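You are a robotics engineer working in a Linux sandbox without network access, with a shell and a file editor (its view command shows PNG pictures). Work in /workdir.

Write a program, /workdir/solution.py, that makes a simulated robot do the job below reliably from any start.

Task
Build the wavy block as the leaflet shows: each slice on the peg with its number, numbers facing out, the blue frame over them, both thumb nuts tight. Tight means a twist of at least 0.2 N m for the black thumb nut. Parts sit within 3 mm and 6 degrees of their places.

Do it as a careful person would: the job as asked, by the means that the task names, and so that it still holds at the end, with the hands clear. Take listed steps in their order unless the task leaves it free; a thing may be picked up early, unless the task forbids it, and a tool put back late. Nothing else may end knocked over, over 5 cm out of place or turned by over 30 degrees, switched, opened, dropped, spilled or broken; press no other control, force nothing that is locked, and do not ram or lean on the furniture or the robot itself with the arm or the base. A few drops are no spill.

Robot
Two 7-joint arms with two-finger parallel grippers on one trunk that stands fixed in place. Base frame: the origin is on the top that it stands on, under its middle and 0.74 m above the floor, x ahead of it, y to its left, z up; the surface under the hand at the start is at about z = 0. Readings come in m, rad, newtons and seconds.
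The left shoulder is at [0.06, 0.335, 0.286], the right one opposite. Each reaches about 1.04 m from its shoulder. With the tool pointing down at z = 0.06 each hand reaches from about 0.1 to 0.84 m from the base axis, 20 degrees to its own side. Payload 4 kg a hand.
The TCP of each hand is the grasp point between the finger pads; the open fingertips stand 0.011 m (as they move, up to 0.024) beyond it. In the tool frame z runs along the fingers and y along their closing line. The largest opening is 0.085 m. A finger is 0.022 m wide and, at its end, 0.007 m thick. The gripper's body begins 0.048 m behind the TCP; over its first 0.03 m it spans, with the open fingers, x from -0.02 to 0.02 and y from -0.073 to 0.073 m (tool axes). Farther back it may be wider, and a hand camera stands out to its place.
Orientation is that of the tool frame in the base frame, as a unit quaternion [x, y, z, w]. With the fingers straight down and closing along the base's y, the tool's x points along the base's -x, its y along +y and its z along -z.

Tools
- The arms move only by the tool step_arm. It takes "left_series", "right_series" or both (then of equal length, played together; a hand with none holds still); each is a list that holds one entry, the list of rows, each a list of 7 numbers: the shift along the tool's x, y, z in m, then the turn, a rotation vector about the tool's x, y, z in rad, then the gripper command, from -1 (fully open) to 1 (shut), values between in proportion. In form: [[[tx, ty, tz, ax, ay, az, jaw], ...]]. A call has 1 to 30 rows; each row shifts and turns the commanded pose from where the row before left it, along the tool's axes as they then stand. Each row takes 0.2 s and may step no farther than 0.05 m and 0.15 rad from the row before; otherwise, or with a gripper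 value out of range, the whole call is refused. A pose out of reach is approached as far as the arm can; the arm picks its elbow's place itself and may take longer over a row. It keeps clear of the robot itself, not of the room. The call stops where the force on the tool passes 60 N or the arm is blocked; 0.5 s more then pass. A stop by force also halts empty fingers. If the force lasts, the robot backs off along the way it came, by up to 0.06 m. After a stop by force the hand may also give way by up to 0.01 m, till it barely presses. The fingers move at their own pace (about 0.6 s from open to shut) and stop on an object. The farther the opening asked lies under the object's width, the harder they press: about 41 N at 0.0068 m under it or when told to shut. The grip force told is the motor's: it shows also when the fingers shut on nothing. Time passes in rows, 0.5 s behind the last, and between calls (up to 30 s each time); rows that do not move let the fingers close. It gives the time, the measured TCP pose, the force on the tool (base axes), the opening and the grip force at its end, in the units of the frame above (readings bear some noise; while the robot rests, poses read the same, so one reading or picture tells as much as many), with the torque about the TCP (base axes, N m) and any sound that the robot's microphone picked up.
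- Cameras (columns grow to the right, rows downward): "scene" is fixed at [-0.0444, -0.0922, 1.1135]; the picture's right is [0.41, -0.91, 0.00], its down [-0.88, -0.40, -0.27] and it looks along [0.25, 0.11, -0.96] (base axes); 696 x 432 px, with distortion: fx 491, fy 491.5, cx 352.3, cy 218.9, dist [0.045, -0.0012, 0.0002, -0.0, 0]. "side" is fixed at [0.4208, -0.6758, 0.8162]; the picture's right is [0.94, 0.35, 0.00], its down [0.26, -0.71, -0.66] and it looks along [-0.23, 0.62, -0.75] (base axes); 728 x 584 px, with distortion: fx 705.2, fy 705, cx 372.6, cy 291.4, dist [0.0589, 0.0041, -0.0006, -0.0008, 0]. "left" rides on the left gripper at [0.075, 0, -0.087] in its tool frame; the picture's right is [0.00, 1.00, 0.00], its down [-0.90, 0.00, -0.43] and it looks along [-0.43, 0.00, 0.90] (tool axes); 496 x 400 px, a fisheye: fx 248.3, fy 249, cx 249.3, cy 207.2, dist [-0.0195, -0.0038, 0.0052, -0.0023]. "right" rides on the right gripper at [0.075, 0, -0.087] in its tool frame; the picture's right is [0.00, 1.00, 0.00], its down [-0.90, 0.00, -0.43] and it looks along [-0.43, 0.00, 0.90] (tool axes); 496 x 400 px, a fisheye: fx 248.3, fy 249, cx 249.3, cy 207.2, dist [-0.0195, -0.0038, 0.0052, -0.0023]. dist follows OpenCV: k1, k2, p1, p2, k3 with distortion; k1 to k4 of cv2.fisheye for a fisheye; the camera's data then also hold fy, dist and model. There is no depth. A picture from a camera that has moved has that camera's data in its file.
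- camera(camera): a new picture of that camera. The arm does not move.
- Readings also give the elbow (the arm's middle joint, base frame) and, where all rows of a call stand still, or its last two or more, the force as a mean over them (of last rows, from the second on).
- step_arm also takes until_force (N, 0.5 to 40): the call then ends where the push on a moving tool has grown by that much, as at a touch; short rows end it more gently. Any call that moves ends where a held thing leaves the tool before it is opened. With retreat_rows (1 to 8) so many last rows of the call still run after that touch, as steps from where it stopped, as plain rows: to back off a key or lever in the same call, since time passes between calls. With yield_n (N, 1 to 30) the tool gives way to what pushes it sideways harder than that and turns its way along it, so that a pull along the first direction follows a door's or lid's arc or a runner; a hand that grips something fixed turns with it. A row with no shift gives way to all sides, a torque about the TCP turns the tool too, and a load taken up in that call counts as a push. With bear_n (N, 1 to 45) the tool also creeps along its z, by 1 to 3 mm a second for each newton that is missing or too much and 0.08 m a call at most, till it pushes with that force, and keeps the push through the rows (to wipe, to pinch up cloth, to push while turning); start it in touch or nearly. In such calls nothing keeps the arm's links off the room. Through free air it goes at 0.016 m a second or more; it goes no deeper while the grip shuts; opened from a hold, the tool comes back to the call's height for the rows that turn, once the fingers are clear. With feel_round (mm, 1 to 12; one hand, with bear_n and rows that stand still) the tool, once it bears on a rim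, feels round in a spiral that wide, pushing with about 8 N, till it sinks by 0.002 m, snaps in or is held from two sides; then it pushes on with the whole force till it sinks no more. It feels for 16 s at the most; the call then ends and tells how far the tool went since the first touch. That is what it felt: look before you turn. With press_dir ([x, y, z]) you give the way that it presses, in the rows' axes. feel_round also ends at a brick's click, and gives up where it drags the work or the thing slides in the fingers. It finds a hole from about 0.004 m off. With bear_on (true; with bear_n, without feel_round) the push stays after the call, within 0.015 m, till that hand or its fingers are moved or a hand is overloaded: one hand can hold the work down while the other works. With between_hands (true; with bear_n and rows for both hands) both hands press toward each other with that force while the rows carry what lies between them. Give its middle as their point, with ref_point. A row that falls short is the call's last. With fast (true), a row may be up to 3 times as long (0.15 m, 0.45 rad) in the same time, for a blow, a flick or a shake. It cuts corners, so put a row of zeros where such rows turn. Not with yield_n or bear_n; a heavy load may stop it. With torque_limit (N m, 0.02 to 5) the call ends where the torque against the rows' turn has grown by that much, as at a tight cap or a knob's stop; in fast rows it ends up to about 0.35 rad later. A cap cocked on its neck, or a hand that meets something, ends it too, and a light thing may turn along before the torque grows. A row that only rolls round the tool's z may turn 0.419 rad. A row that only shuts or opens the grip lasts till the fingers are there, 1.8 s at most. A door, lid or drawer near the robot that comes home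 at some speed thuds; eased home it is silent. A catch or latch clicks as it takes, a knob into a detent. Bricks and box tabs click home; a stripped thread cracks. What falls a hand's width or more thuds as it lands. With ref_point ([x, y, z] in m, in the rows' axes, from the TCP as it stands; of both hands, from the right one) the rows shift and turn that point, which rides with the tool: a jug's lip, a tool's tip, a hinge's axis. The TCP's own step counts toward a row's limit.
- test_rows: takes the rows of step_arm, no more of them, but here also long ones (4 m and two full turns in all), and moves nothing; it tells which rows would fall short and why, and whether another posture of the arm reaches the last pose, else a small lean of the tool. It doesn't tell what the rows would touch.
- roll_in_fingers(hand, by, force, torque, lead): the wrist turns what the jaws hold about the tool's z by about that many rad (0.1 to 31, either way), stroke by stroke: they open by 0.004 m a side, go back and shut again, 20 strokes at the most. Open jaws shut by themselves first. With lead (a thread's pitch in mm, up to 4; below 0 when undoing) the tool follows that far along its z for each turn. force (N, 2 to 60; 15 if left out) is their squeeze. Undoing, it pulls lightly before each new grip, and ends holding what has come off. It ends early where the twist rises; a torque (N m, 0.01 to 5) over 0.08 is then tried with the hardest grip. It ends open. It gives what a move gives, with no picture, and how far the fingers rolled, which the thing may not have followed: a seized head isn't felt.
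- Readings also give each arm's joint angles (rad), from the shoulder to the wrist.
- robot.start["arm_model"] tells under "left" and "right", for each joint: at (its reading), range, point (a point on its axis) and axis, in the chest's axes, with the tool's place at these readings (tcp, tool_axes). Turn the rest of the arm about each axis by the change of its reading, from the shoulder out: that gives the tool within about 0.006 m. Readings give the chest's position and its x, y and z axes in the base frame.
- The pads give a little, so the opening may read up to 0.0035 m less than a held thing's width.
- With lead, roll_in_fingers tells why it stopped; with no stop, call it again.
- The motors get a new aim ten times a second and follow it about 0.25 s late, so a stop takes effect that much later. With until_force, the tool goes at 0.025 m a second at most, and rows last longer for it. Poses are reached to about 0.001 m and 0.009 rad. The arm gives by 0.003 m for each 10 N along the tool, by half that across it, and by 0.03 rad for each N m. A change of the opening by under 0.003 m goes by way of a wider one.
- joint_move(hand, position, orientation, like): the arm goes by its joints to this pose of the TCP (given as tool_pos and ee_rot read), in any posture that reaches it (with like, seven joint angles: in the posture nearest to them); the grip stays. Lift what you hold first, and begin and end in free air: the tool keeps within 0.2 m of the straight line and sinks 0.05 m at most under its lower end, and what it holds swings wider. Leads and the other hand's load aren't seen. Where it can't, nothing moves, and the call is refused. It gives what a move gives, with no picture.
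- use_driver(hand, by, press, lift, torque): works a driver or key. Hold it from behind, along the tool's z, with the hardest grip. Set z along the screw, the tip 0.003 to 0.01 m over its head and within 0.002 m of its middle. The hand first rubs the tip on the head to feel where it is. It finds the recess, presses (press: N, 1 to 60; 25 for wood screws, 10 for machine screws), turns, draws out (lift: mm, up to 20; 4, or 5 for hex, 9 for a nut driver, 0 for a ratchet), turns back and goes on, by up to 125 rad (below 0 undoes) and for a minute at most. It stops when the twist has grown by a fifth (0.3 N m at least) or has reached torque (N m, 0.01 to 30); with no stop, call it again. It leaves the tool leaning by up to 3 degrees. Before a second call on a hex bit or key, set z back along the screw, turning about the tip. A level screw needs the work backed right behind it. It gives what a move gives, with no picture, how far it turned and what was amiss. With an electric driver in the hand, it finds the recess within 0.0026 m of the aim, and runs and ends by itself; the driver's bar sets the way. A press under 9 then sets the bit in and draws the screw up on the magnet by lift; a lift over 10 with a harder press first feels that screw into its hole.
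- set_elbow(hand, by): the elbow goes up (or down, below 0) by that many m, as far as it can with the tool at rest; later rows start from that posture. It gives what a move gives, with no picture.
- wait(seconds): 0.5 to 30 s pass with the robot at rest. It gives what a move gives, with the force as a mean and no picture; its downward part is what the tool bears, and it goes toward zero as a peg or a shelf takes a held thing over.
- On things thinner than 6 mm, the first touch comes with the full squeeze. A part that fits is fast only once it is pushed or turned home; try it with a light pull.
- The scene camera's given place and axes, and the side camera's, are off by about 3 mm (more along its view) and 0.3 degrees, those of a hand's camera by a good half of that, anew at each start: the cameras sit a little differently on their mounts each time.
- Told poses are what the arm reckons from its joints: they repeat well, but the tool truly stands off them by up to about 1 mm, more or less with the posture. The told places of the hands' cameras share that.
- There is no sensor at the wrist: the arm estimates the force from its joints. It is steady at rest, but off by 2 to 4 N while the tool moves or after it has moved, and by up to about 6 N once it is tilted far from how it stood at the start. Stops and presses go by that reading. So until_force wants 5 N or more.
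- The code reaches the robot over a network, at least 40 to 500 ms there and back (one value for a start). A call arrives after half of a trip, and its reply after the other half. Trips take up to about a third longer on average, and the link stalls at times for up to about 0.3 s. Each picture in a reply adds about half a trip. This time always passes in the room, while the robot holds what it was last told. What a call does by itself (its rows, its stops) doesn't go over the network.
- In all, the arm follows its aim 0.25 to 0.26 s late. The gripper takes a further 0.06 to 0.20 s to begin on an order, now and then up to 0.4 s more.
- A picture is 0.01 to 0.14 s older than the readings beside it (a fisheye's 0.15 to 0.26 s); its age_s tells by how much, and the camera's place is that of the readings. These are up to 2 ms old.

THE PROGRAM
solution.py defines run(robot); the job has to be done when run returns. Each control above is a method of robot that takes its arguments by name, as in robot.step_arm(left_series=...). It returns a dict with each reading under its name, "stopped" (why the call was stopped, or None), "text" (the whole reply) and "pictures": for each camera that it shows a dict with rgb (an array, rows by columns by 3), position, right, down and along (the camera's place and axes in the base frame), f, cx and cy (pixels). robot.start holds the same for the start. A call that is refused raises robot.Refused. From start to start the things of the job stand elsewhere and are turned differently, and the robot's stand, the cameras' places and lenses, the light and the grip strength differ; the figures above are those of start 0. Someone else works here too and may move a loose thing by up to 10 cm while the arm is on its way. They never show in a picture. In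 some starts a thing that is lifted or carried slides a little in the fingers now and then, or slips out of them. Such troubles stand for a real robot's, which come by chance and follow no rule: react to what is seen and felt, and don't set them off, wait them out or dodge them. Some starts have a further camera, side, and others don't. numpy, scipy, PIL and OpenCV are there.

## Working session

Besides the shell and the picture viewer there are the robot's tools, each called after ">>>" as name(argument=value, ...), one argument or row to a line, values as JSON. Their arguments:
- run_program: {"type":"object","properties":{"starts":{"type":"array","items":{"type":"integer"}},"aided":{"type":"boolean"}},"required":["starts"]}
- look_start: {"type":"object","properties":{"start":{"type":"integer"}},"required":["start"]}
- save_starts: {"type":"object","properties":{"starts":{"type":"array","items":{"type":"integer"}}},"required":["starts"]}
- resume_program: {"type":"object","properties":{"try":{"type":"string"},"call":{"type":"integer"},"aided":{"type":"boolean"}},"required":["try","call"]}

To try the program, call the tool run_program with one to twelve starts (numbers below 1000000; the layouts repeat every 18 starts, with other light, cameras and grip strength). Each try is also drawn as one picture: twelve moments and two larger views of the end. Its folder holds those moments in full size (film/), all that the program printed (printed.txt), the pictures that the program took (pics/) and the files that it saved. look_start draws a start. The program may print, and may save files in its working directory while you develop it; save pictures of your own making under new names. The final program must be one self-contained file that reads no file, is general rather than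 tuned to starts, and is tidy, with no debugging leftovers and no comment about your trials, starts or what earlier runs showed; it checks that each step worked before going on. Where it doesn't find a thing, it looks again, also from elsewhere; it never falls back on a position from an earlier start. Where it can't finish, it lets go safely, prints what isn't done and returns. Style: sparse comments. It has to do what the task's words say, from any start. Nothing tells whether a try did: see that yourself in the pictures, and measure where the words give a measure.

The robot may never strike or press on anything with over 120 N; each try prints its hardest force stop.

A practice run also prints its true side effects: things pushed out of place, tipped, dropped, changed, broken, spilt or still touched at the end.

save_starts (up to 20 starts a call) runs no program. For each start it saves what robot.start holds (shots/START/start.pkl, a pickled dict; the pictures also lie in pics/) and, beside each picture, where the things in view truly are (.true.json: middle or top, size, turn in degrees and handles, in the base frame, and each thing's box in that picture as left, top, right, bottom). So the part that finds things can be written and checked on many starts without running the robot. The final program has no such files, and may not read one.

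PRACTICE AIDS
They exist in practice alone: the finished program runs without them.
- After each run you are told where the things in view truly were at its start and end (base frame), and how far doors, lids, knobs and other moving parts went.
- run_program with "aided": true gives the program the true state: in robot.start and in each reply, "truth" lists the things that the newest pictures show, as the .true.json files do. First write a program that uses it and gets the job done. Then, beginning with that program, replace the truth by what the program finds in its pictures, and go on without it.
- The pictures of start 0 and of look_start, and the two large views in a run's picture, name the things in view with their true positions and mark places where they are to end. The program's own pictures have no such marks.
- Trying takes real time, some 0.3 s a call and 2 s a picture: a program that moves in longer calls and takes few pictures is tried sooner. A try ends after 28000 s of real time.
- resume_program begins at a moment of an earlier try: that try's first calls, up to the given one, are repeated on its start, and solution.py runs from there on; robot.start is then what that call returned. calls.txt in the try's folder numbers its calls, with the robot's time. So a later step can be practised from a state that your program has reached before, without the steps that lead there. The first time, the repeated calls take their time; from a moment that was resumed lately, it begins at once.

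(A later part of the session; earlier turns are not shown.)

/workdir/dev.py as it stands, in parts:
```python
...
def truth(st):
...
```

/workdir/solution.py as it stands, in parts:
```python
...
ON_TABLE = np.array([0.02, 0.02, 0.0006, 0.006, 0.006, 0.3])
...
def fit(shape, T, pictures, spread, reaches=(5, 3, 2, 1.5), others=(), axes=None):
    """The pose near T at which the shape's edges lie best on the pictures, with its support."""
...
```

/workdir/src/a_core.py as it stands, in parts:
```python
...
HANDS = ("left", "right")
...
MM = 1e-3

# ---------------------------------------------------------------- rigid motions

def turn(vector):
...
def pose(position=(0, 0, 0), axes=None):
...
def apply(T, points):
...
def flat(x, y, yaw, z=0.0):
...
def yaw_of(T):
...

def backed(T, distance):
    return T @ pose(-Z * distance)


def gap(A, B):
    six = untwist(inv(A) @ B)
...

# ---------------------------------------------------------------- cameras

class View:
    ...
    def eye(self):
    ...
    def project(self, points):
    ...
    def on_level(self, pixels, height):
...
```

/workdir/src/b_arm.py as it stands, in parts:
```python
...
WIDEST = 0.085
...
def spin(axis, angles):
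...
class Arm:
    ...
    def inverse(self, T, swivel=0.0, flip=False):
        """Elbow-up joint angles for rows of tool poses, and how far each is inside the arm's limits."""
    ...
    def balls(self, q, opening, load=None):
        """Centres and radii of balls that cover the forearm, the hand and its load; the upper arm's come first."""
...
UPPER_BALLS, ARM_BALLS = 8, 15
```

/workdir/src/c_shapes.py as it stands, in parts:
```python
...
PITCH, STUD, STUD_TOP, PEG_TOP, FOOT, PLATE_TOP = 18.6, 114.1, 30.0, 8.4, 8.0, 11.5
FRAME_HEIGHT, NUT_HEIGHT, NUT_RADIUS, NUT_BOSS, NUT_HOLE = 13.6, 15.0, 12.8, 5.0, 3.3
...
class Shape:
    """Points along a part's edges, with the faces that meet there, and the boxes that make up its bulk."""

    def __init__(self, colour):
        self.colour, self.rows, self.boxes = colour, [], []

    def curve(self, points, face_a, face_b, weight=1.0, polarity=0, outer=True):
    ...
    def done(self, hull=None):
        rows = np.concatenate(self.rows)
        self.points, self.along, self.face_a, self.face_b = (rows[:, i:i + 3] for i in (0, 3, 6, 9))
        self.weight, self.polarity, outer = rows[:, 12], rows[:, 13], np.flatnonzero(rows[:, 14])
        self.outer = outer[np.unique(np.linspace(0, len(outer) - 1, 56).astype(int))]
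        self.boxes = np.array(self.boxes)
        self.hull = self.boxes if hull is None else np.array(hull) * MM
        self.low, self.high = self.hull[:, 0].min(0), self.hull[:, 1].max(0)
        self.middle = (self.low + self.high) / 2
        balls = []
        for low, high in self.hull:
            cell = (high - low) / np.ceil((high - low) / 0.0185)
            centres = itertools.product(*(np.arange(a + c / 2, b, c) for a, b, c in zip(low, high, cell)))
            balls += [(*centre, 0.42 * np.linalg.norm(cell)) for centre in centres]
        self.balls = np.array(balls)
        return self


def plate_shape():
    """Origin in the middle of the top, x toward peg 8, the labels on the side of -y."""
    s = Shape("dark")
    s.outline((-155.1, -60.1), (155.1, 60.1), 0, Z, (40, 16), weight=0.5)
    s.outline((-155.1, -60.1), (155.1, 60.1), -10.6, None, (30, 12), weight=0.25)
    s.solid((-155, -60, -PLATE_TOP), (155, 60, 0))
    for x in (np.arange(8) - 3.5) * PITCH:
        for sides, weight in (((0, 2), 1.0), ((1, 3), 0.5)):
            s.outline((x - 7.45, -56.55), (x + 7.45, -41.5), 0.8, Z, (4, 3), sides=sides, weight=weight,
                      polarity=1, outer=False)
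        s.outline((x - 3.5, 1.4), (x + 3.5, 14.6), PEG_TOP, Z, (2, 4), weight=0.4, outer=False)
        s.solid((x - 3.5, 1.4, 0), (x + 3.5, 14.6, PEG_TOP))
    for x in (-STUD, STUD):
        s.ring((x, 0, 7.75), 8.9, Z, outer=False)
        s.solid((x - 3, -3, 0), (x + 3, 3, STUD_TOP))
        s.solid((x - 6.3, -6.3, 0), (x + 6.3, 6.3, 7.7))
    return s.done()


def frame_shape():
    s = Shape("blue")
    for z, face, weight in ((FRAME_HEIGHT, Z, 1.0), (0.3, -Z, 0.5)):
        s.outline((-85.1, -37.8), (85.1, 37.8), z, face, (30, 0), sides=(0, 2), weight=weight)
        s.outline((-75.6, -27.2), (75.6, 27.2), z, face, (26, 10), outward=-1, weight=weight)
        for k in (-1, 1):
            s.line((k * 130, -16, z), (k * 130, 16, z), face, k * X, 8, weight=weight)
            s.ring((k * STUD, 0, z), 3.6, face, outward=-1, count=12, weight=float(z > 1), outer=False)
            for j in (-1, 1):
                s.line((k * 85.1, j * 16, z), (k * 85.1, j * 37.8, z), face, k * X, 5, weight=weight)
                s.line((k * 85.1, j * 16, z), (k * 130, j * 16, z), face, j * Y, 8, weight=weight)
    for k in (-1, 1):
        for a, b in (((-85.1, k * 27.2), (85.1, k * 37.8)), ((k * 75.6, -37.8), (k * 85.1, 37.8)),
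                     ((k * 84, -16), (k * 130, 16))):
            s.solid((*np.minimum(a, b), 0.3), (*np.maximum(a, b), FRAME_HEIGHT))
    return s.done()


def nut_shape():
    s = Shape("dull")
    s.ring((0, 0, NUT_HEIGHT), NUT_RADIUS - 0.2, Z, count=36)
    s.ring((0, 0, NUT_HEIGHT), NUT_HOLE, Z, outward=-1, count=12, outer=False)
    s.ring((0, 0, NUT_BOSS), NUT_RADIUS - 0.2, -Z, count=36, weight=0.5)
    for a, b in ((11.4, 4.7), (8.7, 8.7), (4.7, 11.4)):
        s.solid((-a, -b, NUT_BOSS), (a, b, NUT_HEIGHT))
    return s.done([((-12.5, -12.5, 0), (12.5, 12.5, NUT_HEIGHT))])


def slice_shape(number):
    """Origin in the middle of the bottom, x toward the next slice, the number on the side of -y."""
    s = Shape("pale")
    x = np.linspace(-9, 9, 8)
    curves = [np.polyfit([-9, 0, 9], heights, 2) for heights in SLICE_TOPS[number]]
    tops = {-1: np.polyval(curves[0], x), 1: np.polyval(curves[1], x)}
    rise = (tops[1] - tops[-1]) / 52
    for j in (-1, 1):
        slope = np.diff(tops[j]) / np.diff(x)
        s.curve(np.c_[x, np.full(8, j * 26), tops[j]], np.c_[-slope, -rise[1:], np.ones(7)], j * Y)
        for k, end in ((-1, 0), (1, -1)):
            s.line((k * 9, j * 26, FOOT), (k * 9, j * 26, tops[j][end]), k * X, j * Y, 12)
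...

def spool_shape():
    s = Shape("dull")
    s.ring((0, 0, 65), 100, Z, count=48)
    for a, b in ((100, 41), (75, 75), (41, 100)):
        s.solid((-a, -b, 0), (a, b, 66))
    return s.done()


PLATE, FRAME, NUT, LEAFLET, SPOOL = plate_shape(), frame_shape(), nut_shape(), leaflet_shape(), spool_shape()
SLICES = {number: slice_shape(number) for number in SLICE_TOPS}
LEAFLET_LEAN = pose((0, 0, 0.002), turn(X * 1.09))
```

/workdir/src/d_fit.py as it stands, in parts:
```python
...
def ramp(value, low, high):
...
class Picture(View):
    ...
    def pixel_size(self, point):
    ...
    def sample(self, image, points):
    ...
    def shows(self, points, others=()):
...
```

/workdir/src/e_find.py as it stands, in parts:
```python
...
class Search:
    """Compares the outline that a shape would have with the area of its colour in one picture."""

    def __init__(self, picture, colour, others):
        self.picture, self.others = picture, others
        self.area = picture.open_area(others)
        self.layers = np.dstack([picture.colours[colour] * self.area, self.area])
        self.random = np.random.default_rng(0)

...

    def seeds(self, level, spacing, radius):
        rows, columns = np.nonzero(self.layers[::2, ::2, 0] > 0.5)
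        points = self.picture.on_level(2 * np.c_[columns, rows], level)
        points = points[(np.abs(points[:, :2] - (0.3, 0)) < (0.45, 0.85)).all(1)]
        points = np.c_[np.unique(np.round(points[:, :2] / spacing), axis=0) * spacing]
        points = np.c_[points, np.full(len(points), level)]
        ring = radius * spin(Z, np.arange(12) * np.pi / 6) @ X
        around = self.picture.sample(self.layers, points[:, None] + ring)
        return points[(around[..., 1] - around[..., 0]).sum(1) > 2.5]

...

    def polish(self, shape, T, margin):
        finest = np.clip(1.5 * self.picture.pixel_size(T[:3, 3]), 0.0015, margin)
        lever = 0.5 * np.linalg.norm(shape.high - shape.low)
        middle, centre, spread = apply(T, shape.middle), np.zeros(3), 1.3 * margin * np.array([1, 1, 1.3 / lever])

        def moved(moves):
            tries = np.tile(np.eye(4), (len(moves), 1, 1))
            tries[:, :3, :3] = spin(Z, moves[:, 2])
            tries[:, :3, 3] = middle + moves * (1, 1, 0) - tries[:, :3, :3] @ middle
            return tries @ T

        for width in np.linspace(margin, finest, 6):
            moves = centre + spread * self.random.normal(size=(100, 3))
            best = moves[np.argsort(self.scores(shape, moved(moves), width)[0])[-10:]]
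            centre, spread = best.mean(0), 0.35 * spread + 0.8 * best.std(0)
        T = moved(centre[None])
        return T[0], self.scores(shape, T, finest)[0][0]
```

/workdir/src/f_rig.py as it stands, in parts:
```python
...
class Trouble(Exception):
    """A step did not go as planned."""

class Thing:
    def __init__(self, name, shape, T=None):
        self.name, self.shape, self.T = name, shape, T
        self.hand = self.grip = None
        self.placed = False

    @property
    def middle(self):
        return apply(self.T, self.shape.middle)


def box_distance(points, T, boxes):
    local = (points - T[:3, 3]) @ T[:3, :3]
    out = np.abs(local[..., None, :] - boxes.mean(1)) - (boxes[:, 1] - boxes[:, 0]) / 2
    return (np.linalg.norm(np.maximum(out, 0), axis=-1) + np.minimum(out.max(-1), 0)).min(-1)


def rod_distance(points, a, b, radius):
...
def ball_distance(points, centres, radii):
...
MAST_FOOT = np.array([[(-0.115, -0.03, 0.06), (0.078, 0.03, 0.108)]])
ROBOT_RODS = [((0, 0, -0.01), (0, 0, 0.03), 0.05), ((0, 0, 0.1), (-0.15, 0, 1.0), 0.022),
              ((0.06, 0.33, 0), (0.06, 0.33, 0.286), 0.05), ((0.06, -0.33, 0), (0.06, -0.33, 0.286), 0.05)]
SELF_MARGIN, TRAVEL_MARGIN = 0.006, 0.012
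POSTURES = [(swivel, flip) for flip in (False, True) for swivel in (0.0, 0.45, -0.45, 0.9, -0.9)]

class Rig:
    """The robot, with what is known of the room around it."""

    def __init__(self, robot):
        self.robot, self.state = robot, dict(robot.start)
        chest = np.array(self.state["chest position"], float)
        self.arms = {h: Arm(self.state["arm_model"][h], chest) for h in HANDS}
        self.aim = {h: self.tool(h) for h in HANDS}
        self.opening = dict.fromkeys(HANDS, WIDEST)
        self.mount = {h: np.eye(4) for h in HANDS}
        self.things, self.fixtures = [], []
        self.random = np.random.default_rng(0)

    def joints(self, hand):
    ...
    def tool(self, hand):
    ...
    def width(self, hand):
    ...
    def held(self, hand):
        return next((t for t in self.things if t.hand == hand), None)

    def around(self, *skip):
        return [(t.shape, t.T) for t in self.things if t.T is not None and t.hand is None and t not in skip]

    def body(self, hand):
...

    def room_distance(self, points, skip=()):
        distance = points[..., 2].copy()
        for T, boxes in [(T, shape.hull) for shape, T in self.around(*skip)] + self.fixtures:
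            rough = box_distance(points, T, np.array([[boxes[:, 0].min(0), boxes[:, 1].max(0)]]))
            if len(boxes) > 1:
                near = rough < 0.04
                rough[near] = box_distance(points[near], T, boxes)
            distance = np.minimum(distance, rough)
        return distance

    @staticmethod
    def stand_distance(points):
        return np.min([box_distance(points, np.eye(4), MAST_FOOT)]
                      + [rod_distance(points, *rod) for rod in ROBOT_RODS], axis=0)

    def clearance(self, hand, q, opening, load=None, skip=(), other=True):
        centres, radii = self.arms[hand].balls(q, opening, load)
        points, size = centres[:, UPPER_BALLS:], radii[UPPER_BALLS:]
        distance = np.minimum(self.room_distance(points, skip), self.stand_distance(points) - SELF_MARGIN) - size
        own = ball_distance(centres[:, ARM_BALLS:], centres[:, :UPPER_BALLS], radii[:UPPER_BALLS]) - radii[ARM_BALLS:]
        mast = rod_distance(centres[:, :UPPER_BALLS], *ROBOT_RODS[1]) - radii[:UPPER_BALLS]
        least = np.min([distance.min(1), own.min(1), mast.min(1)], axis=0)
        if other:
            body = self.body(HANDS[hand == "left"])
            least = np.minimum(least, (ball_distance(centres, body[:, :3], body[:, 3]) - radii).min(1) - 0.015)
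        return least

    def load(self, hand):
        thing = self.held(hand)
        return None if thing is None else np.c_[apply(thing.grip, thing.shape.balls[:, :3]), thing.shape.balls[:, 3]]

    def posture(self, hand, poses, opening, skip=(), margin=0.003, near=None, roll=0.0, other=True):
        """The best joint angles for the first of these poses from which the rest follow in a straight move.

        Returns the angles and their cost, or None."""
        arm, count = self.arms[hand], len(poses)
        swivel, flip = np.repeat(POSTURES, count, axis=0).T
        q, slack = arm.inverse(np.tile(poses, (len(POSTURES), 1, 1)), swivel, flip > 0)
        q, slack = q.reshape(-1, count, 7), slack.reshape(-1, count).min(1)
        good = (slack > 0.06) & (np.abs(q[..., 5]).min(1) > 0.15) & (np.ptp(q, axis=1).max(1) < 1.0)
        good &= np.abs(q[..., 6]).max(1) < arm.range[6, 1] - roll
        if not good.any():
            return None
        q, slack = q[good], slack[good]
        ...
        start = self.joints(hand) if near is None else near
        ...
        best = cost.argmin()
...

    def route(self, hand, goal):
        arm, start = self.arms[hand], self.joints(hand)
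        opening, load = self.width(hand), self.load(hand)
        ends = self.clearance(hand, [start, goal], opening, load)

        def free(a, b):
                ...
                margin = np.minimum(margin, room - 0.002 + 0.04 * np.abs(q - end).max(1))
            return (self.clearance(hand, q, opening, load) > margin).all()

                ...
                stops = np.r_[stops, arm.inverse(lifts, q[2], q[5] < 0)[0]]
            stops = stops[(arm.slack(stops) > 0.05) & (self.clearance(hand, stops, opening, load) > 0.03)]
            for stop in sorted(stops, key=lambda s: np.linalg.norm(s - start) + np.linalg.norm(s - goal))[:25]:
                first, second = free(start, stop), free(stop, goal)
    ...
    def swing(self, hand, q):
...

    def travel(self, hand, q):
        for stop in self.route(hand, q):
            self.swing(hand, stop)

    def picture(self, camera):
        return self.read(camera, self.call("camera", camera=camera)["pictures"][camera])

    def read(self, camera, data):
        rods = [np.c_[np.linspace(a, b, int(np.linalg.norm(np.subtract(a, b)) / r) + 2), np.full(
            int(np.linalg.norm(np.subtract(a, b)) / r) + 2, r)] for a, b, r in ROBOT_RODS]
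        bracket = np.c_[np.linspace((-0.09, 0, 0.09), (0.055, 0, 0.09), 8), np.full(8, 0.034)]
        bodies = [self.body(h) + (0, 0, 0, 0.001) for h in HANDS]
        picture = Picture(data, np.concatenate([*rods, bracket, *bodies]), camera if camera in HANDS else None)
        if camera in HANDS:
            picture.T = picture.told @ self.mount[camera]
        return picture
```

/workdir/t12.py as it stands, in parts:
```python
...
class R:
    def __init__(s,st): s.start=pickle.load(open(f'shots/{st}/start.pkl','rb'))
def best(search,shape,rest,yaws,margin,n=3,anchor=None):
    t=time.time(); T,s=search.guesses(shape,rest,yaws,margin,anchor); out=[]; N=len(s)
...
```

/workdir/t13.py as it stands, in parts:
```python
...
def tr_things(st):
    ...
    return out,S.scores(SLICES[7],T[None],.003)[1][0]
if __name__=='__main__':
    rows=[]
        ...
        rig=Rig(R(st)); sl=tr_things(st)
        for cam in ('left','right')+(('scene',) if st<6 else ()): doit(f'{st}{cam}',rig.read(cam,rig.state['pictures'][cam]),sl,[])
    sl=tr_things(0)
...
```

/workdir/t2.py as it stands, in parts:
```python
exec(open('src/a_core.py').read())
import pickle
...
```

View /workdir/v/a.png

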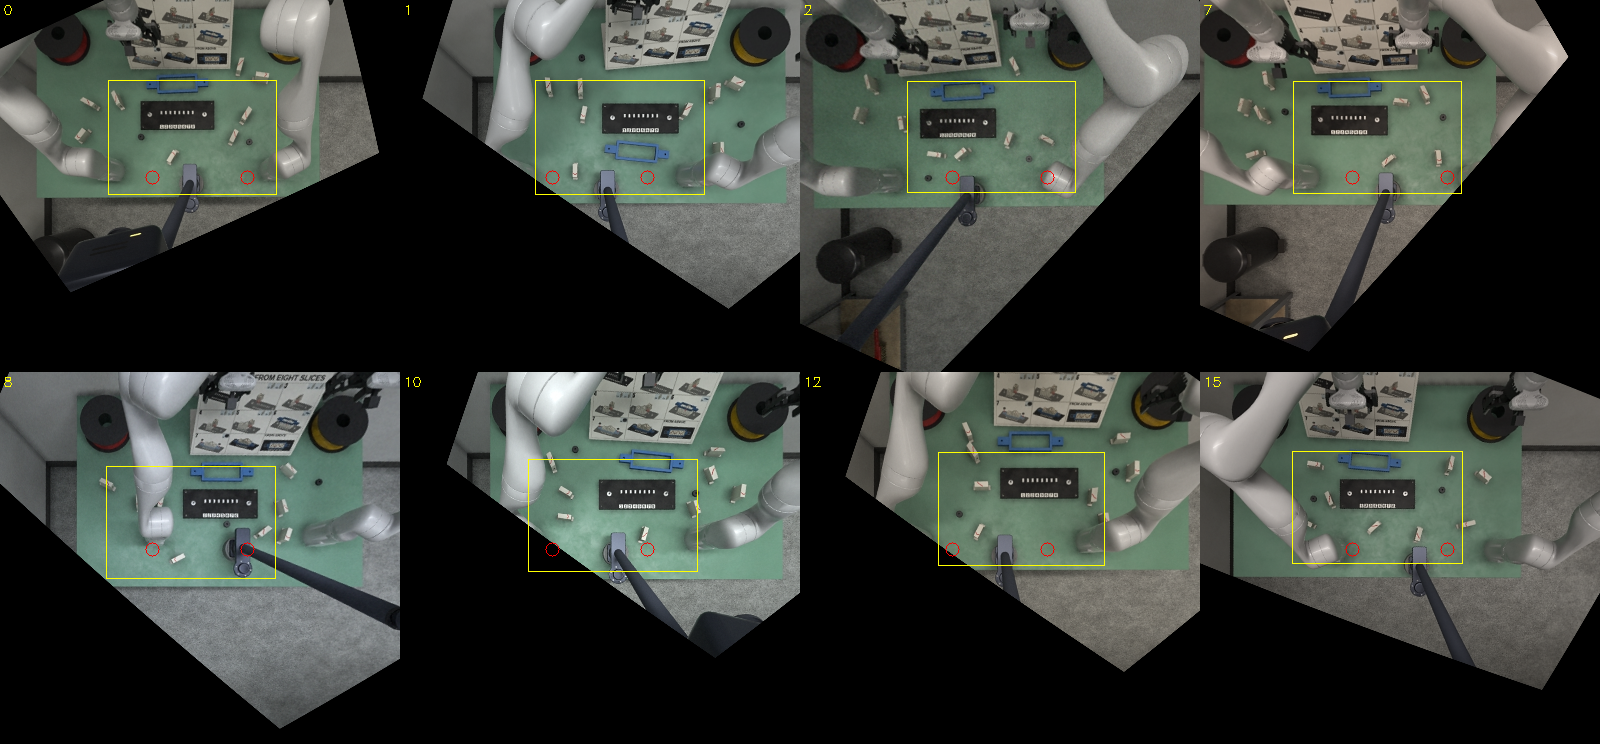

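```bash
cd /workdir && python3 - <<'E'
s=open('src/e_find.py').read()
s=s.replace('''    def __init__(self, picture, colour, others):
        self.picture, self.others = picture, others
''','''    def __init__(self, picture, colour, others):
        self.picture, self.others = picture, others
''')
a=s.index('    def seeds'); b=s.index('    def polish')
s=s[:a]+'''    def seeds(self, level, spacing, radius, bounds):
        rows, columns = np.nonzero(self.layers[::2, ::2, 0] > 0.5)
        points = self.picture.on_level(2 * np.c_[columns, rows], level)[:, :2]
        points = np.unique(np.round(points[((points > bounds[0]) & (points < bounds[1])).all(1)] / spacing), axis=0)
        points = np.c_[points * spacing, np.full(len(points), level)]
        around = self.picture.sample(self.layers, points[:, None] + radius * spin(Z, np.arange(12) * np.pi / 6) @ X)
        return points[(around[..., 1] - around[..., 0]).sum(1) > 2.5]

    def guesses(self, shape, rest, yaws, bounds):
        """Rough poses, with their scores, of the shape resting in the given way."""
        anchor = apply(rest, shape.anchor)
        seeds = self.seeds(anchor[2], 1.5 * shape.margin, shape.radius + 0.01, bounds)
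        turns = np.array([flat(0, 0, yaw) @ pose(-anchor) @ rest for yaw in yaws])
        T = np.tile(turns, (len(seeds), 1, 1))
        T[:, :3, 3] += np.repeat(seeds, len(turns), axis=0)
        parts = [self.scores(shape, T[i:i + 2000], shape.margin, False)[0] for i in range(0, len(T), 2000)]
        return T, np.concatenate([*parts, []])

'''+s[b:]
s=s.replace('''    def polish(self, shape, T, margin):
        finest = np.clip(1.5 * self.picture.pixel_size(T[:3, 3]), 0.0015, margin)
        lever = 0.5 * np.linalg.norm(shape.high - shape.low)
        middle, centre, spread = apply(T, shape.middle), np.zeros(3), 1.3 * margin * np.array([1, 1, 1.3 / lever])
''','''    def score(self, shape, T):
        margin = np.clip(1.5 * self.picture.pixel_size(T[:3, 3]), 0.0015, shape.margin)
        return [value[0] for value in self.scores(shape, T[None], margin)]

    def polish(self, shape, T):
        finest = np.clip(1.5 * self.picture.pixel_size(T[:3, 3]), 0.0015, shape.margin)
        middle, centre = apply(T, shape.middle), np.zeros(3)
        spread = 1.3 * shape.margin * np.array([1, 1, 0 if shape is NUT else 1.3 / shape.radius])
''')
s=s.replace('np.linspace(margin, finest, 6)','np.linspace(shape.margin, finest, 6)')
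s=s.replace('''        T = moved(centre[None])
        return T[0], self.scores(shape, T, finest)[0][0]
''','''        return moved(centre[None])[0]


def patch(picture, image, T, half, step):
    """The picture as it lies on the square of the given size round the origin of T's xy plane."""
    line = np.arange(-half, half + step / 2, step)
    uv = picture.project(apply(T, line[:, None, None] * X + line[:, None] * Y)).astype(np.float32)
    return line, cv2.remap(image, uv[..., 0], uv[..., 1], cv2.INTER_LINEAR, borderMode=cv2.BORDER_REPLICATE)


def find_hole(picture, T, reach):
    """Where the nut's hole lies in the plane of its top, as a shift from T, and how clearly it shows."""
    shade = np.log(picture.rgb.astype(np.float32).mean(2) + 5)
    line, image = patch(picture, shade, T @ pose(Z * NUT_HEIGHT * MM), max(reach) + 0.006, 0.0002)
    radius = 0.2 * np.hypot(*np.mgrid[-30:31, -30:31])
    hole, top = radius < NUT_HOLE - 0.2, (radius > NUT_HOLE + 0.4) & (radius < 6)
    contrast = cv2.filter2D(image, -1, (top / top.sum() - hole / hole.sum()).astype(np.float32))
    contrast[(np.abs(line)[:, None] > reach[0]) | (np.abs(line) > reach[1])] = -1
    i, j = np.unravel_index(contrast.argmax(), contrast.shape)
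    return np.array([line[i], line[j], 0]), contrast[i, j]


def red_line_match(picture, shape, T):
    uv = picture.project(apply(T, np.r_[shape.red_line, shape.roof])).astype(np.float32)
    red = cv2.remap(picture.colours["red"], uv[None, :, 0], uv[None, :, 1], cv2.INTER_LINEAR)[0]
    return ramp(red[:len(shape.red_line)].mean() - np.median(red[len(shape.red_line):]), 0, 0.3)
''')
open('src/e_find.py','w').write(s)

s=open('src/c_shapes.py').read()
s=s.replace('''    def __init__(self, colour):
        self.colour, self.rows, self.boxes = colour, [], []
''','''    def __init__(self, colour, margin, anchor):
        """The search for it steps by the margin and starts from the anchor, a point that shows its colour."""
        self.colour, self.margin, self.anchor = colour, margin * MM, np.array(anchor) * MM
        self.rows, self.boxes = [], []
''')
s=s.replace('''        self.middle = (self.low + self.high) / 2
''','''        self.middle, self.radius = (self.low + self.high) / 2, np.linalg.norm(self.high - self.low) / 2
''')
s=s.replace('Shape("dark")','Shape("dark", 11, (0, -20, 0))').replace('Shape("blue")','Shape("blue", 4, (0, 32, 7))')
s=s.replace('''def nut_shape():
    s = Shape("dull")''','''def nut_shape():
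    s = Shape("dull", 3, (0, 0, 10))''')
s=s.replace('''def spool_shape():
    s = Shape("dull")''','''def spool_shape():
    s = Shape("dull", 12, (60, 0, 65))''')
s=s.replace('''    s = Shape("pale")
    x = np''','''    s = Shape("pale", 4, (0, 0, 25))
    x = np''')
s=s.replace('''    s = Shape("pale")
    s.outline((-210''','''    s = Shape("pale", 12, (0, 20, 0))
    s.outline((-210''')
open('src/c_shapes.py','w').write(s)

s=open('src/f_rig.py').read()
a=s.index('class Thing'); b=s.index('def box_distance'); s=s[:a]+s[b:]
s=s.replace('''    def __init__(self, robot):
        self.robot, self.state = robot, dict(robot.start)''','''    def __init__(self, robot, scene):
        self.robot, self.scene, self.state = robot, scene, dict(robot.start)''')
s=s.replace('''        self.mount = {h: np.eye(4) for h in HANDS}
        self.things, self.fixtures = [], []
''','''        self.mount = {camera: np.eye(4) for camera in ("scene", *HANDS)}
''')
s=s.replace('''        return next((t for t in self.things if t.hand == hand), None)

    def around(self, *skip):
        return [(t.shape, t.T) for t in self.things if t.T is not None and t.hand is None and t not in skip]
''','''        return next((t for t in self.scene.things if t.hand == hand), None)
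''')
a=s.index('    def room_distance'); b=s.index('    def load(')
s=s[:a]+'''    def room_distance(self, points, skip=(), floor=0.0):
        low, high = self.scene.table + [(-0.2, -0.2), (0.0, 0.2)]
        distance = np.minimum(points[..., 2] - floor, np.minimum(points[..., :2] - low, high - points[..., :2]).min(-1))
        for thing in self.scene.things:
            if thing.hand is None and thing not in skip:
                shape = thing.shape
                rough = box_distance(points, thing.T, np.array([[shape.low, shape.high]]))
                if len(shape.hull) > 1:
                    near = rough < 0.04
                    rough[near] = box_distance(points[near], thing.T, shape.hull)
                distance = np.minimum(distance, rough)
        return distance

    @staticmethod
    def stand_distance(points):
        return np.min([box_distance(points, np.eye(4), MAST_FOOT)]
                      + [rod_distance(points, *rod) for rod in ROBOT_RODS], axis=0)

    def clearance(self, hand, q, opening, load=None, skip=(), floor=0.0, other=True):
        centres, radii = self.arms[hand].balls(q, opening, load)
        points, size = centres[:, UPPER_BALLS:], radii[UPPER_BALLS:]
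        distance = np.minimum(self.room_distance(points, skip, floor), self.stand_distance(points) - SELF_MARGIN) - size
        own = ball_distance(centres[:, ARM_BALLS:], centres[:, :UPPER_BALLS], radii[:UPPER_BALLS]) - radii[ARM_BALLS:]
        mast = rod_distance(centres[:, :UPPER_BALLS], *ROBOT_RODS[1]) - radii[:UPPER_BALLS]
        least = np.min([distance.min(1), own.min(1), mast.min(1)], axis=0)
        if other:
            body = self.body(other_hand(hand))
            least = np.minimum(least, (ball_distance(centres, body[:, :3], body[:, 3]) - radii).min(1) - 0.015)
        return least

'''+s[b:]
a=s.index('    def posture('); b=s.index('    def route(')
s=s[:a]+'''    def posture(self, hand, poses, openings, skip=(), margin=0.001, near=None):
        """The best joint angles for the first of these poses from which the rest follow in a straight move.

        Returns the angles and their cost, which is infinite where there are none."""
        arm, count = self.arms[hand], len(poses)
        swivel, flip = np.repeat(POSTURES, count, axis=0).T
        q, slack = arm.inverse(np.tile(poses, (len(POSTURES), 1, 1)), swivel, flip > 0)
        q, slack = q.reshape(-1, count, 7), slack.reshape(-1, count).min(1)
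        good = (slack > 0.08) & (np.abs(q[..., 5]).min(1) > 0.15) & (np.ptp(q, axis=1).max(1) < 1.0)
        if not good.any():
            return None, np.inf
        q, slack = q[good], slack[good]
        room = np.min([self.clearance(hand, q.reshape(-1, 7), opening, skip=skip, other=False).reshape(-1, count)
                       for opening in openings], axis=(0, 2))
        start = self.joints(hand) if near is None else near
        cost = 0.15 * np.abs(q[:, 0] - start).max(1) + 0.6 * np.abs(q[:, 0, 2]) + 0.5 * (q[:, 0, 5] < 0)
        cost += 5 * np.maximum(0.25 - slack, 0) + 60 * np.maximum(0.012 - room, 0) + np.where(room > margin, 0, np.inf)
        return q[cost.argmin(), 0], cost.min()

    def parking(self, hand, work):
        """Postures, the best first, in which this arm leaves room for the other one to go through the given ones."""
        busy = self.arms[other_hand(hand)]
        path = np.concatenate([np.linspace(a, b, 5) for a, b in zip([self.joints(other_hand(hand)), *work], work)])
        centres, sizes = busy.balls(path[2:], WIDEST)
        now, side = self.joints(hand), 1 if hand == "left" else -1
        stops = np.array([(side * bearing, lean, 0, bend, 0, np.pi - lean - bend, 0)
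                          for bearing in np.arange(-0.3, 2.2, 0.3) for lean, bend in PARKED]) * self.arms[hand].signs
        stops[:, 6] = now[6]
        stops = np.r_[[now], stops[self.clearance(hand, stops, self.width(hand), floor=0.15) > 0.03]]
        own, radii = self.arms[hand].balls(stops, self.width(hand))
        room = ball_distance(own, centres.reshape(-1, 3), np.tile(sizes, len(centres))) - radii
        cost = 0.15 * np.abs(stops - now).max(1) + 0.1 * (np.arange(len(stops)) > 0)
        cost += 8 * (np.maximum(0.12 - room[:, :ARM_BALLS], 0).sum(1) + 3 * np.maximum(0.12 - room[:, ARM_BALLS:], 0).max(1))
        at_work = busy.balls(work, WIDEST)[0]
        fits = (ball_distance(own, at_work.reshape(-1, 3), np.tile(sizes, len(at_work))) - radii).min(1) > 0.02
        return stops[fits][np.argsort(cost[fits])]

'''+s[b:]
s=s.replace('''        ends = self.clearance(hand, [start, goal], opening, load)
''','''        ends = self.clearance(hand, [start, goal], opening, load, floor=TRAVEL_FLOOR)
''')
s=s.replace('''return (self.clearance(hand, q, opening, load) > margin).all()''','''return (self.clearance(hand, q, opening, load, floor=TRAVEL_FLOOR) > margin).all()''')
s=s.replace('''            stops = stops[(arm.slack(stops) > 0.05) & (self.clearance(hand, stops, opening, load) > 0.03)]
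''','''            stops = stops[arm.slack(stops) > 0.05]
            stops = stops[self.clearance(hand, stops, opening, load, floor=TRAVEL_FLOOR) > 0.025]
''')
s=s.replace('''SELF_MARGIN, TRAVEL_MARGIN = 0.006, 0.012
''','''SELF_MARGIN, TRAVEL_MARGIN, TRAVEL_FLOOR = 0.006, 0.012, 0.063
PARKED = [(0.1, 1.7), (-0.3, 1.9), (0.35, 1.3), (-0.6, 1.9)]
''')
s=s.replace('''    def travel(self, hand, q):
        for stop in self.route(hand, q):
            self.swing(hand, stop)
''','''    def travel(self, hand, q):
        if np.abs(q - self.joints(hand)).max() > 0.004:
            for stop in self.route(hand, q):
                self.swing(hand, stop)

    def make_room(self, hand, work):
        """Parks the other arm clear of the given postures of this one."""
        other = other_hand(hand)
        for stop in self.parking(other, work)[:4]:
            try:
                return self.travel(other, stop)
            except Trouble:
                continue
        raise Trouble(f"the {other} arm cannot make room")
''')
a=s.index('    def read(')
s=s[:a]+'''    def read(self, camera, data):
        rods = [np.c_[np.linspace(a, b, 30), np.full(30, radius + 0.002)] for a, b, radius in ROBOT_RODS]
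        bracket = np.c_[np.linspace((-0.09, 0, 0.09), (0.055, 0, 0.09), 8), np.full(8, 0.034)]
        bodies = [self.body(h) + (0, 0, 0, 0.001) for h in HANDS]
        picture = Picture(data, np.concatenate([*rods, bracket, *bodies]), camera if camera in HANDS else None)
        picture.T = picture.told @ self.mount[camera]
        for thing in self.scene.things:
            if thing.hand:
                thing.T = (picture.tool if thing.hand == camera else self.tool(thing.hand)) @ thing.grip
        return picture
'''
open('src/f_rig.py','w').write(s)
s=open('src/a_core.py').read()
s=s.replace('''# ---------------------------------------------------------------- rigid motions
''','''def other_hand(hand):
    return HANDS[hand == "left"]


# ---------------------------------------------------------------- rigid motions
''')
s=s.replace('''def backed(T, distance):
    return T @ pose(-Z * distance)


''','')
s=s.replace('''# ---------------------------------------------------------------- cameras''','''HALF_TURN = flat(0, 0, np.pi)


# ---------------------------------------------------------------- cameras''')
open('src/a_core.py','w').write(s)
E
git init -q 2>/dev/null; mv src/f_rig.py src/g_rig.py
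cat > src/f_scene.py <<'E'
# ---------------------------------------------------------------- what stands where

def steps(count, span=2 * np.pi):
    return np.arange(count) * span / count


ON_SIDE = [pose((0, 0, 0.009), turn(Y * side * np.pi / 2)) for side in (1, -1)]
WANTED = {"plate": 1, "leaflet": 1, "frame": 1, "nut": 2, "slice": 8}
FIXED = ("plate", "leaflet", "spool")
# For each kind: the shapes to look for, each with the way that it rests and the turns to try.
SOUGHT = {"plate": [(PLATE, pose(Z * PLATE_TOP * MM), steps(18, np.pi))],
          "leaflet": [(LEAFLET, LEAFLET_LEAN, -np.pi / 2 + 0.08 * np.arange(-8, 9))],
          "spool": [(SPOOL, np.eye(4), steps(6))],
          "frame": [(FRAME, np.eye(4), steps(72))],
          "slice": [(SLICES[number], np.eye(4), steps(12, np.pi)) for number in (2, 7, 5)],
          "nut": [(NUT, np.eye(4), [0])]}
SOUGHT_FALLEN = {"slice": [(SLICES[number], ON_SIDE[0], steps(24)) for number in (2, 7, 5)]}


class Thing:
    def __init__(self, kind, shape, T):
        self.kind, self.shape, self.T = kind, shape, T
        self.blur = np.inf
        self.hand = self.grip = self.home = self.number = None
        self.votes = np.zeros((len(SLICES), 2))

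    @property
    def middle(self):
        return apply(self.T, self.shape.middle)

    @property
    def loose(self):
        return self.kind not in FIXED and self.hand is None and self.home is None


class Scene:
    def __init__(self):
        self.things = []
        self.table = np.array([(0.0, -0.3), (0.4, 0.3)])
        self.fallen = False

    def of(self, kind):
        return [thing for thing in self.things if thing.kind == kind]

    def others(self, *skip):
        return [(thing.shape, thing.T) for thing in self.things if thing not in skip]

    def missing(self):
        return [kind for kind, count in WANTED.items() if len(self.of(kind)) < count]

    def see(self, picture, focus=None):
        """Follows the known things in a new picture, drops those that are gone and adds new ones."""
        self.measure_table(picture)
        for thing in sorted(self.things, key=lambda t: np.linalg.norm(t.middle - picture.eye)):
            if thing.hand is None and thing.home is None:
                self.follow(thing, picture, thing is focus)
        for kind in SOUGHT:
            if kind not in FIXED or len(self.of(kind)) < WANTED.get(kind, 2):
                self.discover(kind, SOUGHT[kind], picture)
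        for kind in SOUGHT_FALLEN:
            if self.fallen and kind in self.missing():
                self.discover(kind, SOUGHT_FALLEN[kind], picture)
        self.number_slices()

    def measure_table(self, picture):
        green = (picture.colours["table"] > 0.5) & (picture.rgb[..., 1] > 50) & (picture.past_robot > 0)
        rows, columns = np.nonzero(cv2.erode(green.astype(np.uint8), np.ones((7, 7)))[::4, ::4])
        points = picture.on_level(4 * np.c_[columns, rows], 0)
        points = points[np.linalg.norm(points - picture.eye, axis=1) < 2.5 * picture.eye[2], :2]
        if len(points) > 200:
            low, high = np.percentile(points, [0.1, 99.9], axis=0)
            self.table = np.array([np.minimum(low, self.table[0]), np.maximum(high, self.table[1])])

    def examine(self, thing, search):
        """The best pose near the known one, with its support; for a slice also a score for each number and direction."""
        picture, choices = search.picture, np.full(thing.votes.shape, -1.0)
        shapes = {0: thing.shape} if thing.kind != "slice" else {n - 1: SLICES[n] for n in self.open_numbers()}
        results = {}
        for i, shape in shapes.items():
            rough = search.polish(shape, thing.T)
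            for flipped in range(2 if thing.kind in ("slice", "plate") else 1):
                T, edges, _ = fit(shape, rough @ HALF_TURN if flipped else rough, [picture], spread_for(shape),
                                  (4, 2.5, 1.5), search.others)
                outline = search.score(shape, T)[0]
                choices[i, flipped] = edges + 0.5 * outline
                if thing.kind == "slice":
                    choices[i, flipped] += 0.5 * red_line_match(picture, shape, T)
                    T = T @ HALF_TURN if flipped else T
                results[i, flipped] = shape, T, edges, outline
        return *results[np.unravel_index(choices.argmax(), choices.shape)], choices - choices.max()

    def update(self, thing, picture, shape, T, share, choices):
        blur = picture.pixel_size(T[:3, 3]) / share
        if choices is not None:
            thing.votes += choices * min((0.0015 / blur) ** 2, 4)
        if blur < 1.3 * thing.blur or gap(thing.T, T)[0] > 0.004 + 3 * blur:
            thing.shape, thing.T, thing.blur = shape, T, blur

    def follow(self, thing, picture, focus):
        search = Search(picture, thing.shape.colour, self.others(thing))
        outline, share = search.score(thing.shape, thing.T)
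        blur = picture.pixel_size(thing.T[:3, 3]) / max(share, 0.01)
        if thing.kind in FIXED and blur > 0.9 * thing.blur or share < 0.5 and not focus:
            return
        if outline > 0.7 and blur > 1.3 * thing.blur and not focus:
            return
        if focus:
            thing.blur, share = np.inf, max(share, 0.5)
        shape, choices = thing.shape, None
        T, edges, _ = fit(shape, thing.T, [picture], spread_for(shape), (4, 2.5, 1.5), search.others)
        if edges < 0.7 or focus or thing.kind == "slice" and self.doubt(thing) > 0:
            shape, T, edges, outline, choices = self.examine(thing, search)
        if edges > least_support(thing.kind) and outline > 0.3:
            self.update(thing, picture, shape, T, share, choices)
        elif thing.loose and (focus or outline < 0.45 and share > 0.6):
            self.things.remove(thing)

    def discover(self, kind, sought, picture):
        search = Search(picture, sought[0][0].colour, self.others())
        guesses = []
        for shape, rest, yaws in sought:
            T, scores = search.guesses(shape, rest, yaws, self.table + [[0.01], [-0.01]])
            guesses += [(scores[i], shape, T[i]) for i in np.argsort(-scores)[:600] if scores[i] > 0.55]
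        tried = []
        for _, shape, T in sorted(guesses, key=lambda guess: -guess[0]):
            thing = Thing(kind, shape, T)
            if len(tried) > 16 or kind in FIXED and len(self.of(kind)) == WANTED.get(kind, 2):
                break
            if any(np.linalg.norm(thing.middle - place) < 5 * shape.margin for place in tried):
                continue
            if search.scores(shape, T[None], shape.margin)[0][0] < 0.5:
                continue
            tried.append(thing.middle)
            shape, thing.T, edges, outline, choices = self.examine(thing, search)
            share = search.score(shape, thing.T)[1]
            if edges > least_support(kind) + 0.1 and outline > 0.55 and share > 0.4 and self.has_room(thing):
                self.update(thing, picture, shape, thing.T, share, choices)
                self.things.append(thing)
                search = Search(picture, shape.colour, self.others())

    def has_room(self, thing):
        points = apply(thing.T, thing.shape.balls[:, :3])
        low = points[points[:, 2] < 0.07]
        if ((low[:, :2] < self.table[0]) | (low[:, :2] > self.table[1] + 0.02)).any() or stand_distance(points).min() < 0:
            return False
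        return all(box_distance(points, T, shape.hull).min() > 0 for shape, T in self.others(thing))

    # Which slice is which

    def open_numbers(self):
        return [n for n in SLICES if not any(t.number == n and not t.loose for t in self.of("slice"))] or list(SLICES)

    def doubt(self, thing):
        """Above zero while a slice's number or direction is not yet certain."""
        votes = np.sort(thing.votes[np.array(self.open_numbers()) - 1], axis=None)
        return 0.6 - (votes[-1] - votes[-2])

    def number_slices(self):
        slices, numbers = [t for t in self.of("slice") if t.loose], np.array(self.open_numbers())
        if not slices:
            return
        cost = np.array([t.votes.max() - t.votes.max(1)[numbers - 1] + 30 * t.blur for t in slices])
        for thing in slices:
            thing.number = None
        for i, j in zip(*linear_sum_assignment(cost)):
            thing = slices[i]
            thing.number, thing.shape = int(numbers[j]), SLICES[numbers[j]]
            if thing.votes[thing.number - 1].argmax():
                thing.T, thing.votes = thing.T @ HALF_TURN, thing.votes[:, ::-1].copy()


def spread_for(shape):
    return ON_TABLE * (1, 1, 1, 1, 1, 0.001 if shape in (NUT, SPOOL) else 1)


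def least_support(kind):
    return 0.25 if kind == "nut" else 0.48
E
python3 - <<'E'
s=open('/workdir/src/g_rig.py').read()
a=s.index('def box_distance'); b=s.index('SELF_MARGIN, TRAVEL')
geo=s[a:b]; s=s[:a]+s[b:]
a=s.index('    @staticmethod\n    def stand_distance'); b=s.index('    def clearance')
s=s[:a]+s[b:]; s=s.replace('self.stand_distance','stand_distance')
open('/workdir/src/g_rig.py','w').write(s)
t=open('/workdir/src/b_arm.py').read()
t+='\n\n# ---------------------------------------------------------------- distances\n\n'+geo+'''

def stand_distance(points):
    return np.min([box_distance(points, np.eye(4), MAST_FOOT)] + [rod_distance(points, *rod) for rod in ROBOT_RODS], axis=0)
'''
open('/workdir/src/b_arm.py','w').write(t)
s=open('/workdir/t12.py').read(); open('/workdir/t12.py','w').write(s[:s.index('def best')])
E
cat > t18.py <<'E'
from t13 import *
def report(sc,st):
    tr=truth(st); sl=tr_things(st); out=[]
    for t in sc.things:
        if t.kind=='slice':
            n=min(sl,key=lambda n:gap(sl[n],t.T)[0]); d,a=gap(sl[n],t.T)
            if d>.012 or a>.1 or n!=t.number: out.append(f'slice{t.number}(true {n}) d={d*1000:.0f} a={a:.2f} doubt={sc.doubt(t):.2f} blur={t.blur*1000:.1f} at {t.T[:2,3].round(3)}')
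        elif t.kind in('nut','frame'):
            d=min(np.linalg.norm(np.array(u['centre'][:2])-t.T[:2,3]) for u in tr if t.kind in u['name'])
            if d>.012: out.append(f'{t.kind} d={d*1000:.0f} at {t.T[:2,3].round(3)}')
        elif t.kind=='spool' and t.T[0,3]<.45: out.append(f'spool at {t.T[:2,3]}')
    f=lambda k:[(round(t.T[0,3],3),round(t.T[1,3],3),round(np.degrees(yaw_of(t.T)))) for t in sc.of(k)]
    return str({k:len(sc.of(k)) for k in SOUGHT})+str(f('plate')+f('leaflet')).replace('np.float64','')+''.join('\n      '+o for o in out)
if __name__=='__main__':
  for st in (map(int,sys.argv[1:]) if sys.argv[1:] else range(18)):
    sc=Scene(); rig=Rig(R(st),sc); ts=[]
    for cam in ('scene','left','right'):
        t=time.time(); sc.see(rig.read(cam,rig.state['pictures'][cam])); ts.append(round(time.time()-t,1))
    print(st,ts,report(sc,st))
E
python3 t18.py
```

```text
0 [5.1, 1.7, 4.1] {'plate': 1, 'leaflet': 1, 'spool': 1, 'frame': 1, 'slice': 9, 'nut': 3}[((0.292), (0.061), -90), ((0.49), (0.049), -90)]
      slice8(true 8) d=14 a=0.02 doubt=0.59 blur=4.8 at [0.189 0.445]
      sliceNone(true 1) d=205 a=0.05 doubt=0.60 blur=6.6 at [ 0.667 -0.302]
      nut d=12 at [0.187 0.21 ]
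      nut d=473 at [0.523 0.558]
1 [4.1, 0.8, 1.0] {'plate': 1, 'leaflet': 1, 'spool': 2, 'frame': 1, 'slice': 9, 'nut': 2}[((0.279), (-0.135), -90), ((0.508), (-0.21), -85)]
      frame d=12 at [ 0.144 -0.121]
      slice8(true 8) d=12 a=0.00 doubt=0.59 blur=2.5 at [0.065 0.128]
      sliceNone(true 6) d=166 a=1.98 doubt=0.60 blur=7.0 at [ 0.009 -0.518]
2 [3.2, 2.0, 2.0] {'plate': 1, 'leaflet': 1, 'spool': 0, 'frame': 1, 'slice': 8, 'nut': 6}[((0.29), (0.06), -90), ((0.506), (0.09), -84)]
      nut d=416 at [ 0.541 -0.341]
      nut d=415 at [ 0.513 -0.414]
      nut d=403 at [ 0.517 -0.374]
      nut d=551 at [0.504 0.518]
3 [4.5, 3.5, 5.5] {'plate': 1, 'leaflet': 1, 'spool': 0, 'frame': 1, 'slice': 8, 'nut': 5}[((0.288), (0.057), -90), ((0.514), (0.086), -95)]
      nut d=265 at [0.588 0.439]
      nut d=368 at [ 0.521 -0.449]
      nut d=246 at [0.547 0.451]
4 [2.9, 2.1, 1.6] {'plate': 1, 'leaflet': 1, 'spool': 1, 'frame': 1, 'slice': 9, 'nut': 4}[((0.288), (0.06), -90), ((0.517), (0.067), -86)]
      nut d=412 at [0.515 0.562]
      sliceNone(true 5) d=176 a=1.31 doubt=0.60 blur=4.4 at [ 0.664 -0.129]
      nut d=398 at [0.574 0.427]
5 [3.2, 2.1, 2.0] {'plate': 1, 'leaflet': 1, 'spool': 0, 'frame': 1, 'slice': 8, 'nut': 7}[((0.289), (0.063), -90), ((0.49), (0.014), -89)]
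      nut d=335 at [ 0.52  -0.449]
      nut d=276 at [0.52  0.568]
      nut d=312 at [0.646 0.443]
      nut d=242 at [0.573 0.441]
      nut d=349 at [ 0.583 -0.322]
6 [4.5, 2.1, 2.1] {'plate': 1, 'leaflet': 1, 'spool': 1, 'frame': 1, 'slice': 8, 'nut': 3}[((0.293), (-0.044), -90), ((0.504), (-0.06), -91)]
      nut d=558 at [0.515 0.443]
7 [3.5, 2.5, 1.3] {'plate': 1, 'leaflet': 1, 'spool': 0, 'frame': 1, 'slice': 7, 'nut': 7}[((0.288), (0.161), -90), ((0.49), (0.093), -87)]
      nut d=257 at [0.528 0.578]
      nut d=228 at [ 0.507 -0.321]
      nut d=266 at [ 0.536 -0.35 ]
      nut d=291 at [0.514 0.642]
      nut d=267 at [ 0.57  -0.216]
8 [4.2, 0.8, 0.6] {'plate': 1, 'leaflet': 1, 'spool': 2, 'frame': 1, 'slice': 7, 'nut': 3}[((0.188), (0.062), -90), ((0.395), (-0.024), -90)]
      nut d=381 at [0.215 0.399]
9 [3.5, 2.2, 1.9] {'plate': 1, 'leaflet': 1, 'spool': 0, 'frame': 1, 'slice': 8, 'nut': 6}[((0.288), (0.059), -90), ((0.53), (0.097), -89)]
      nut d=262 at [ 0.526 -0.358]
      nut d=278 at [ 0.518 -0.437]
      nut d=347 at [0.644 0.443]
      nut d=321 at [0.518 0.548]
10 [3.0, 1.4, 2.1] {'plate': 1, 'leaflet': 1, 'spool': 2, 'frame': 1, 'slice': 8, 'nut': 3}[((0.242), (-0.092), -90), ((0.455), (-0.107), -93)]
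      nut d=376 at [ 0.62  -0.319]
11 [3.2, 1.6, 3.1] {'plate': 1, 'leaflet': 1, 'spool': 1, 'frame': 1, 'slice': 8, 'nut': 2}[((0.297), (-0.043), -90), ((0.498), (-0.021), -93)]
      nut d=243 at [0.514 0.433]
12 [3.6, 1.9, 2.6] {'plate': 1, 'leaflet': 1, 'spool': 1, 'frame': 1, 'slice': 8, 'nut': 3}[((0.286), (-0.14), -90), ((0.518), (-0.17), -91)]
      nut d=313 at [ 0.636 -0.525]
13 [3.0, 1.5, 1.0] {'plate': 1, 'leaflet': 1, 'spool': 1, 'frame': 1, 'slice': 8, 'nut': 4}[((0.288), (0.058), -90), ((0.533), (0.038), -91)]
      nut d=187 at [0.612 0.432]
      nut d=112 at [0.53  0.469]
14 [5.1, 1.8, 5.9] {'plate': 1, 'leaflet': 1, 'spool': 1, 'frame': 1, 'slice': 8, 'nut': 3}[((0.237), (0.007), -90), ((0.457), (0.091), -89)]
      nut d=309 at [ 0.64  -0.439]
15 [2.9, 1.8, 3.6] {'plate': 1, 'leaflet': 1, 'spool': 0, 'frame': 1, 'slice': 7, 'nut': 5}[((0.293), (0.157), -90), ((0.519), (0.238), -92)]
      nut d=299 at [ 0.523 -0.312]
      nut d=335 at [ 0.531 -0.355]
      nut d=412 at [ 0.683 -0.275]
16 [3.5, 2.4, 2.1] {'plate': 1, 'leaflet': 1, 'spool': 2, 'frame': 1, 'slice': 9, 'nut': 2}[((0.29), (0.059), -90), ((0.512), (0.024), -86)]
      sliceNone(true 7) d=330 a=2.82 doubt=0.60 blur=4.8 at [-0.02  0.49]
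17 [4.9, 1.4, 2.3] {'plate': 1, 'leaflet': 1, 'spool': 2, 'frame': 1, 'slice': 8, 'nut': 1}[((0.289), (-0.041), -90), ((0.519), (-0.107), -89)]
      slice2(true 2) d=146 a=2.71 doubt=0.60 blur=5.3 at [0.032 0.396]
```

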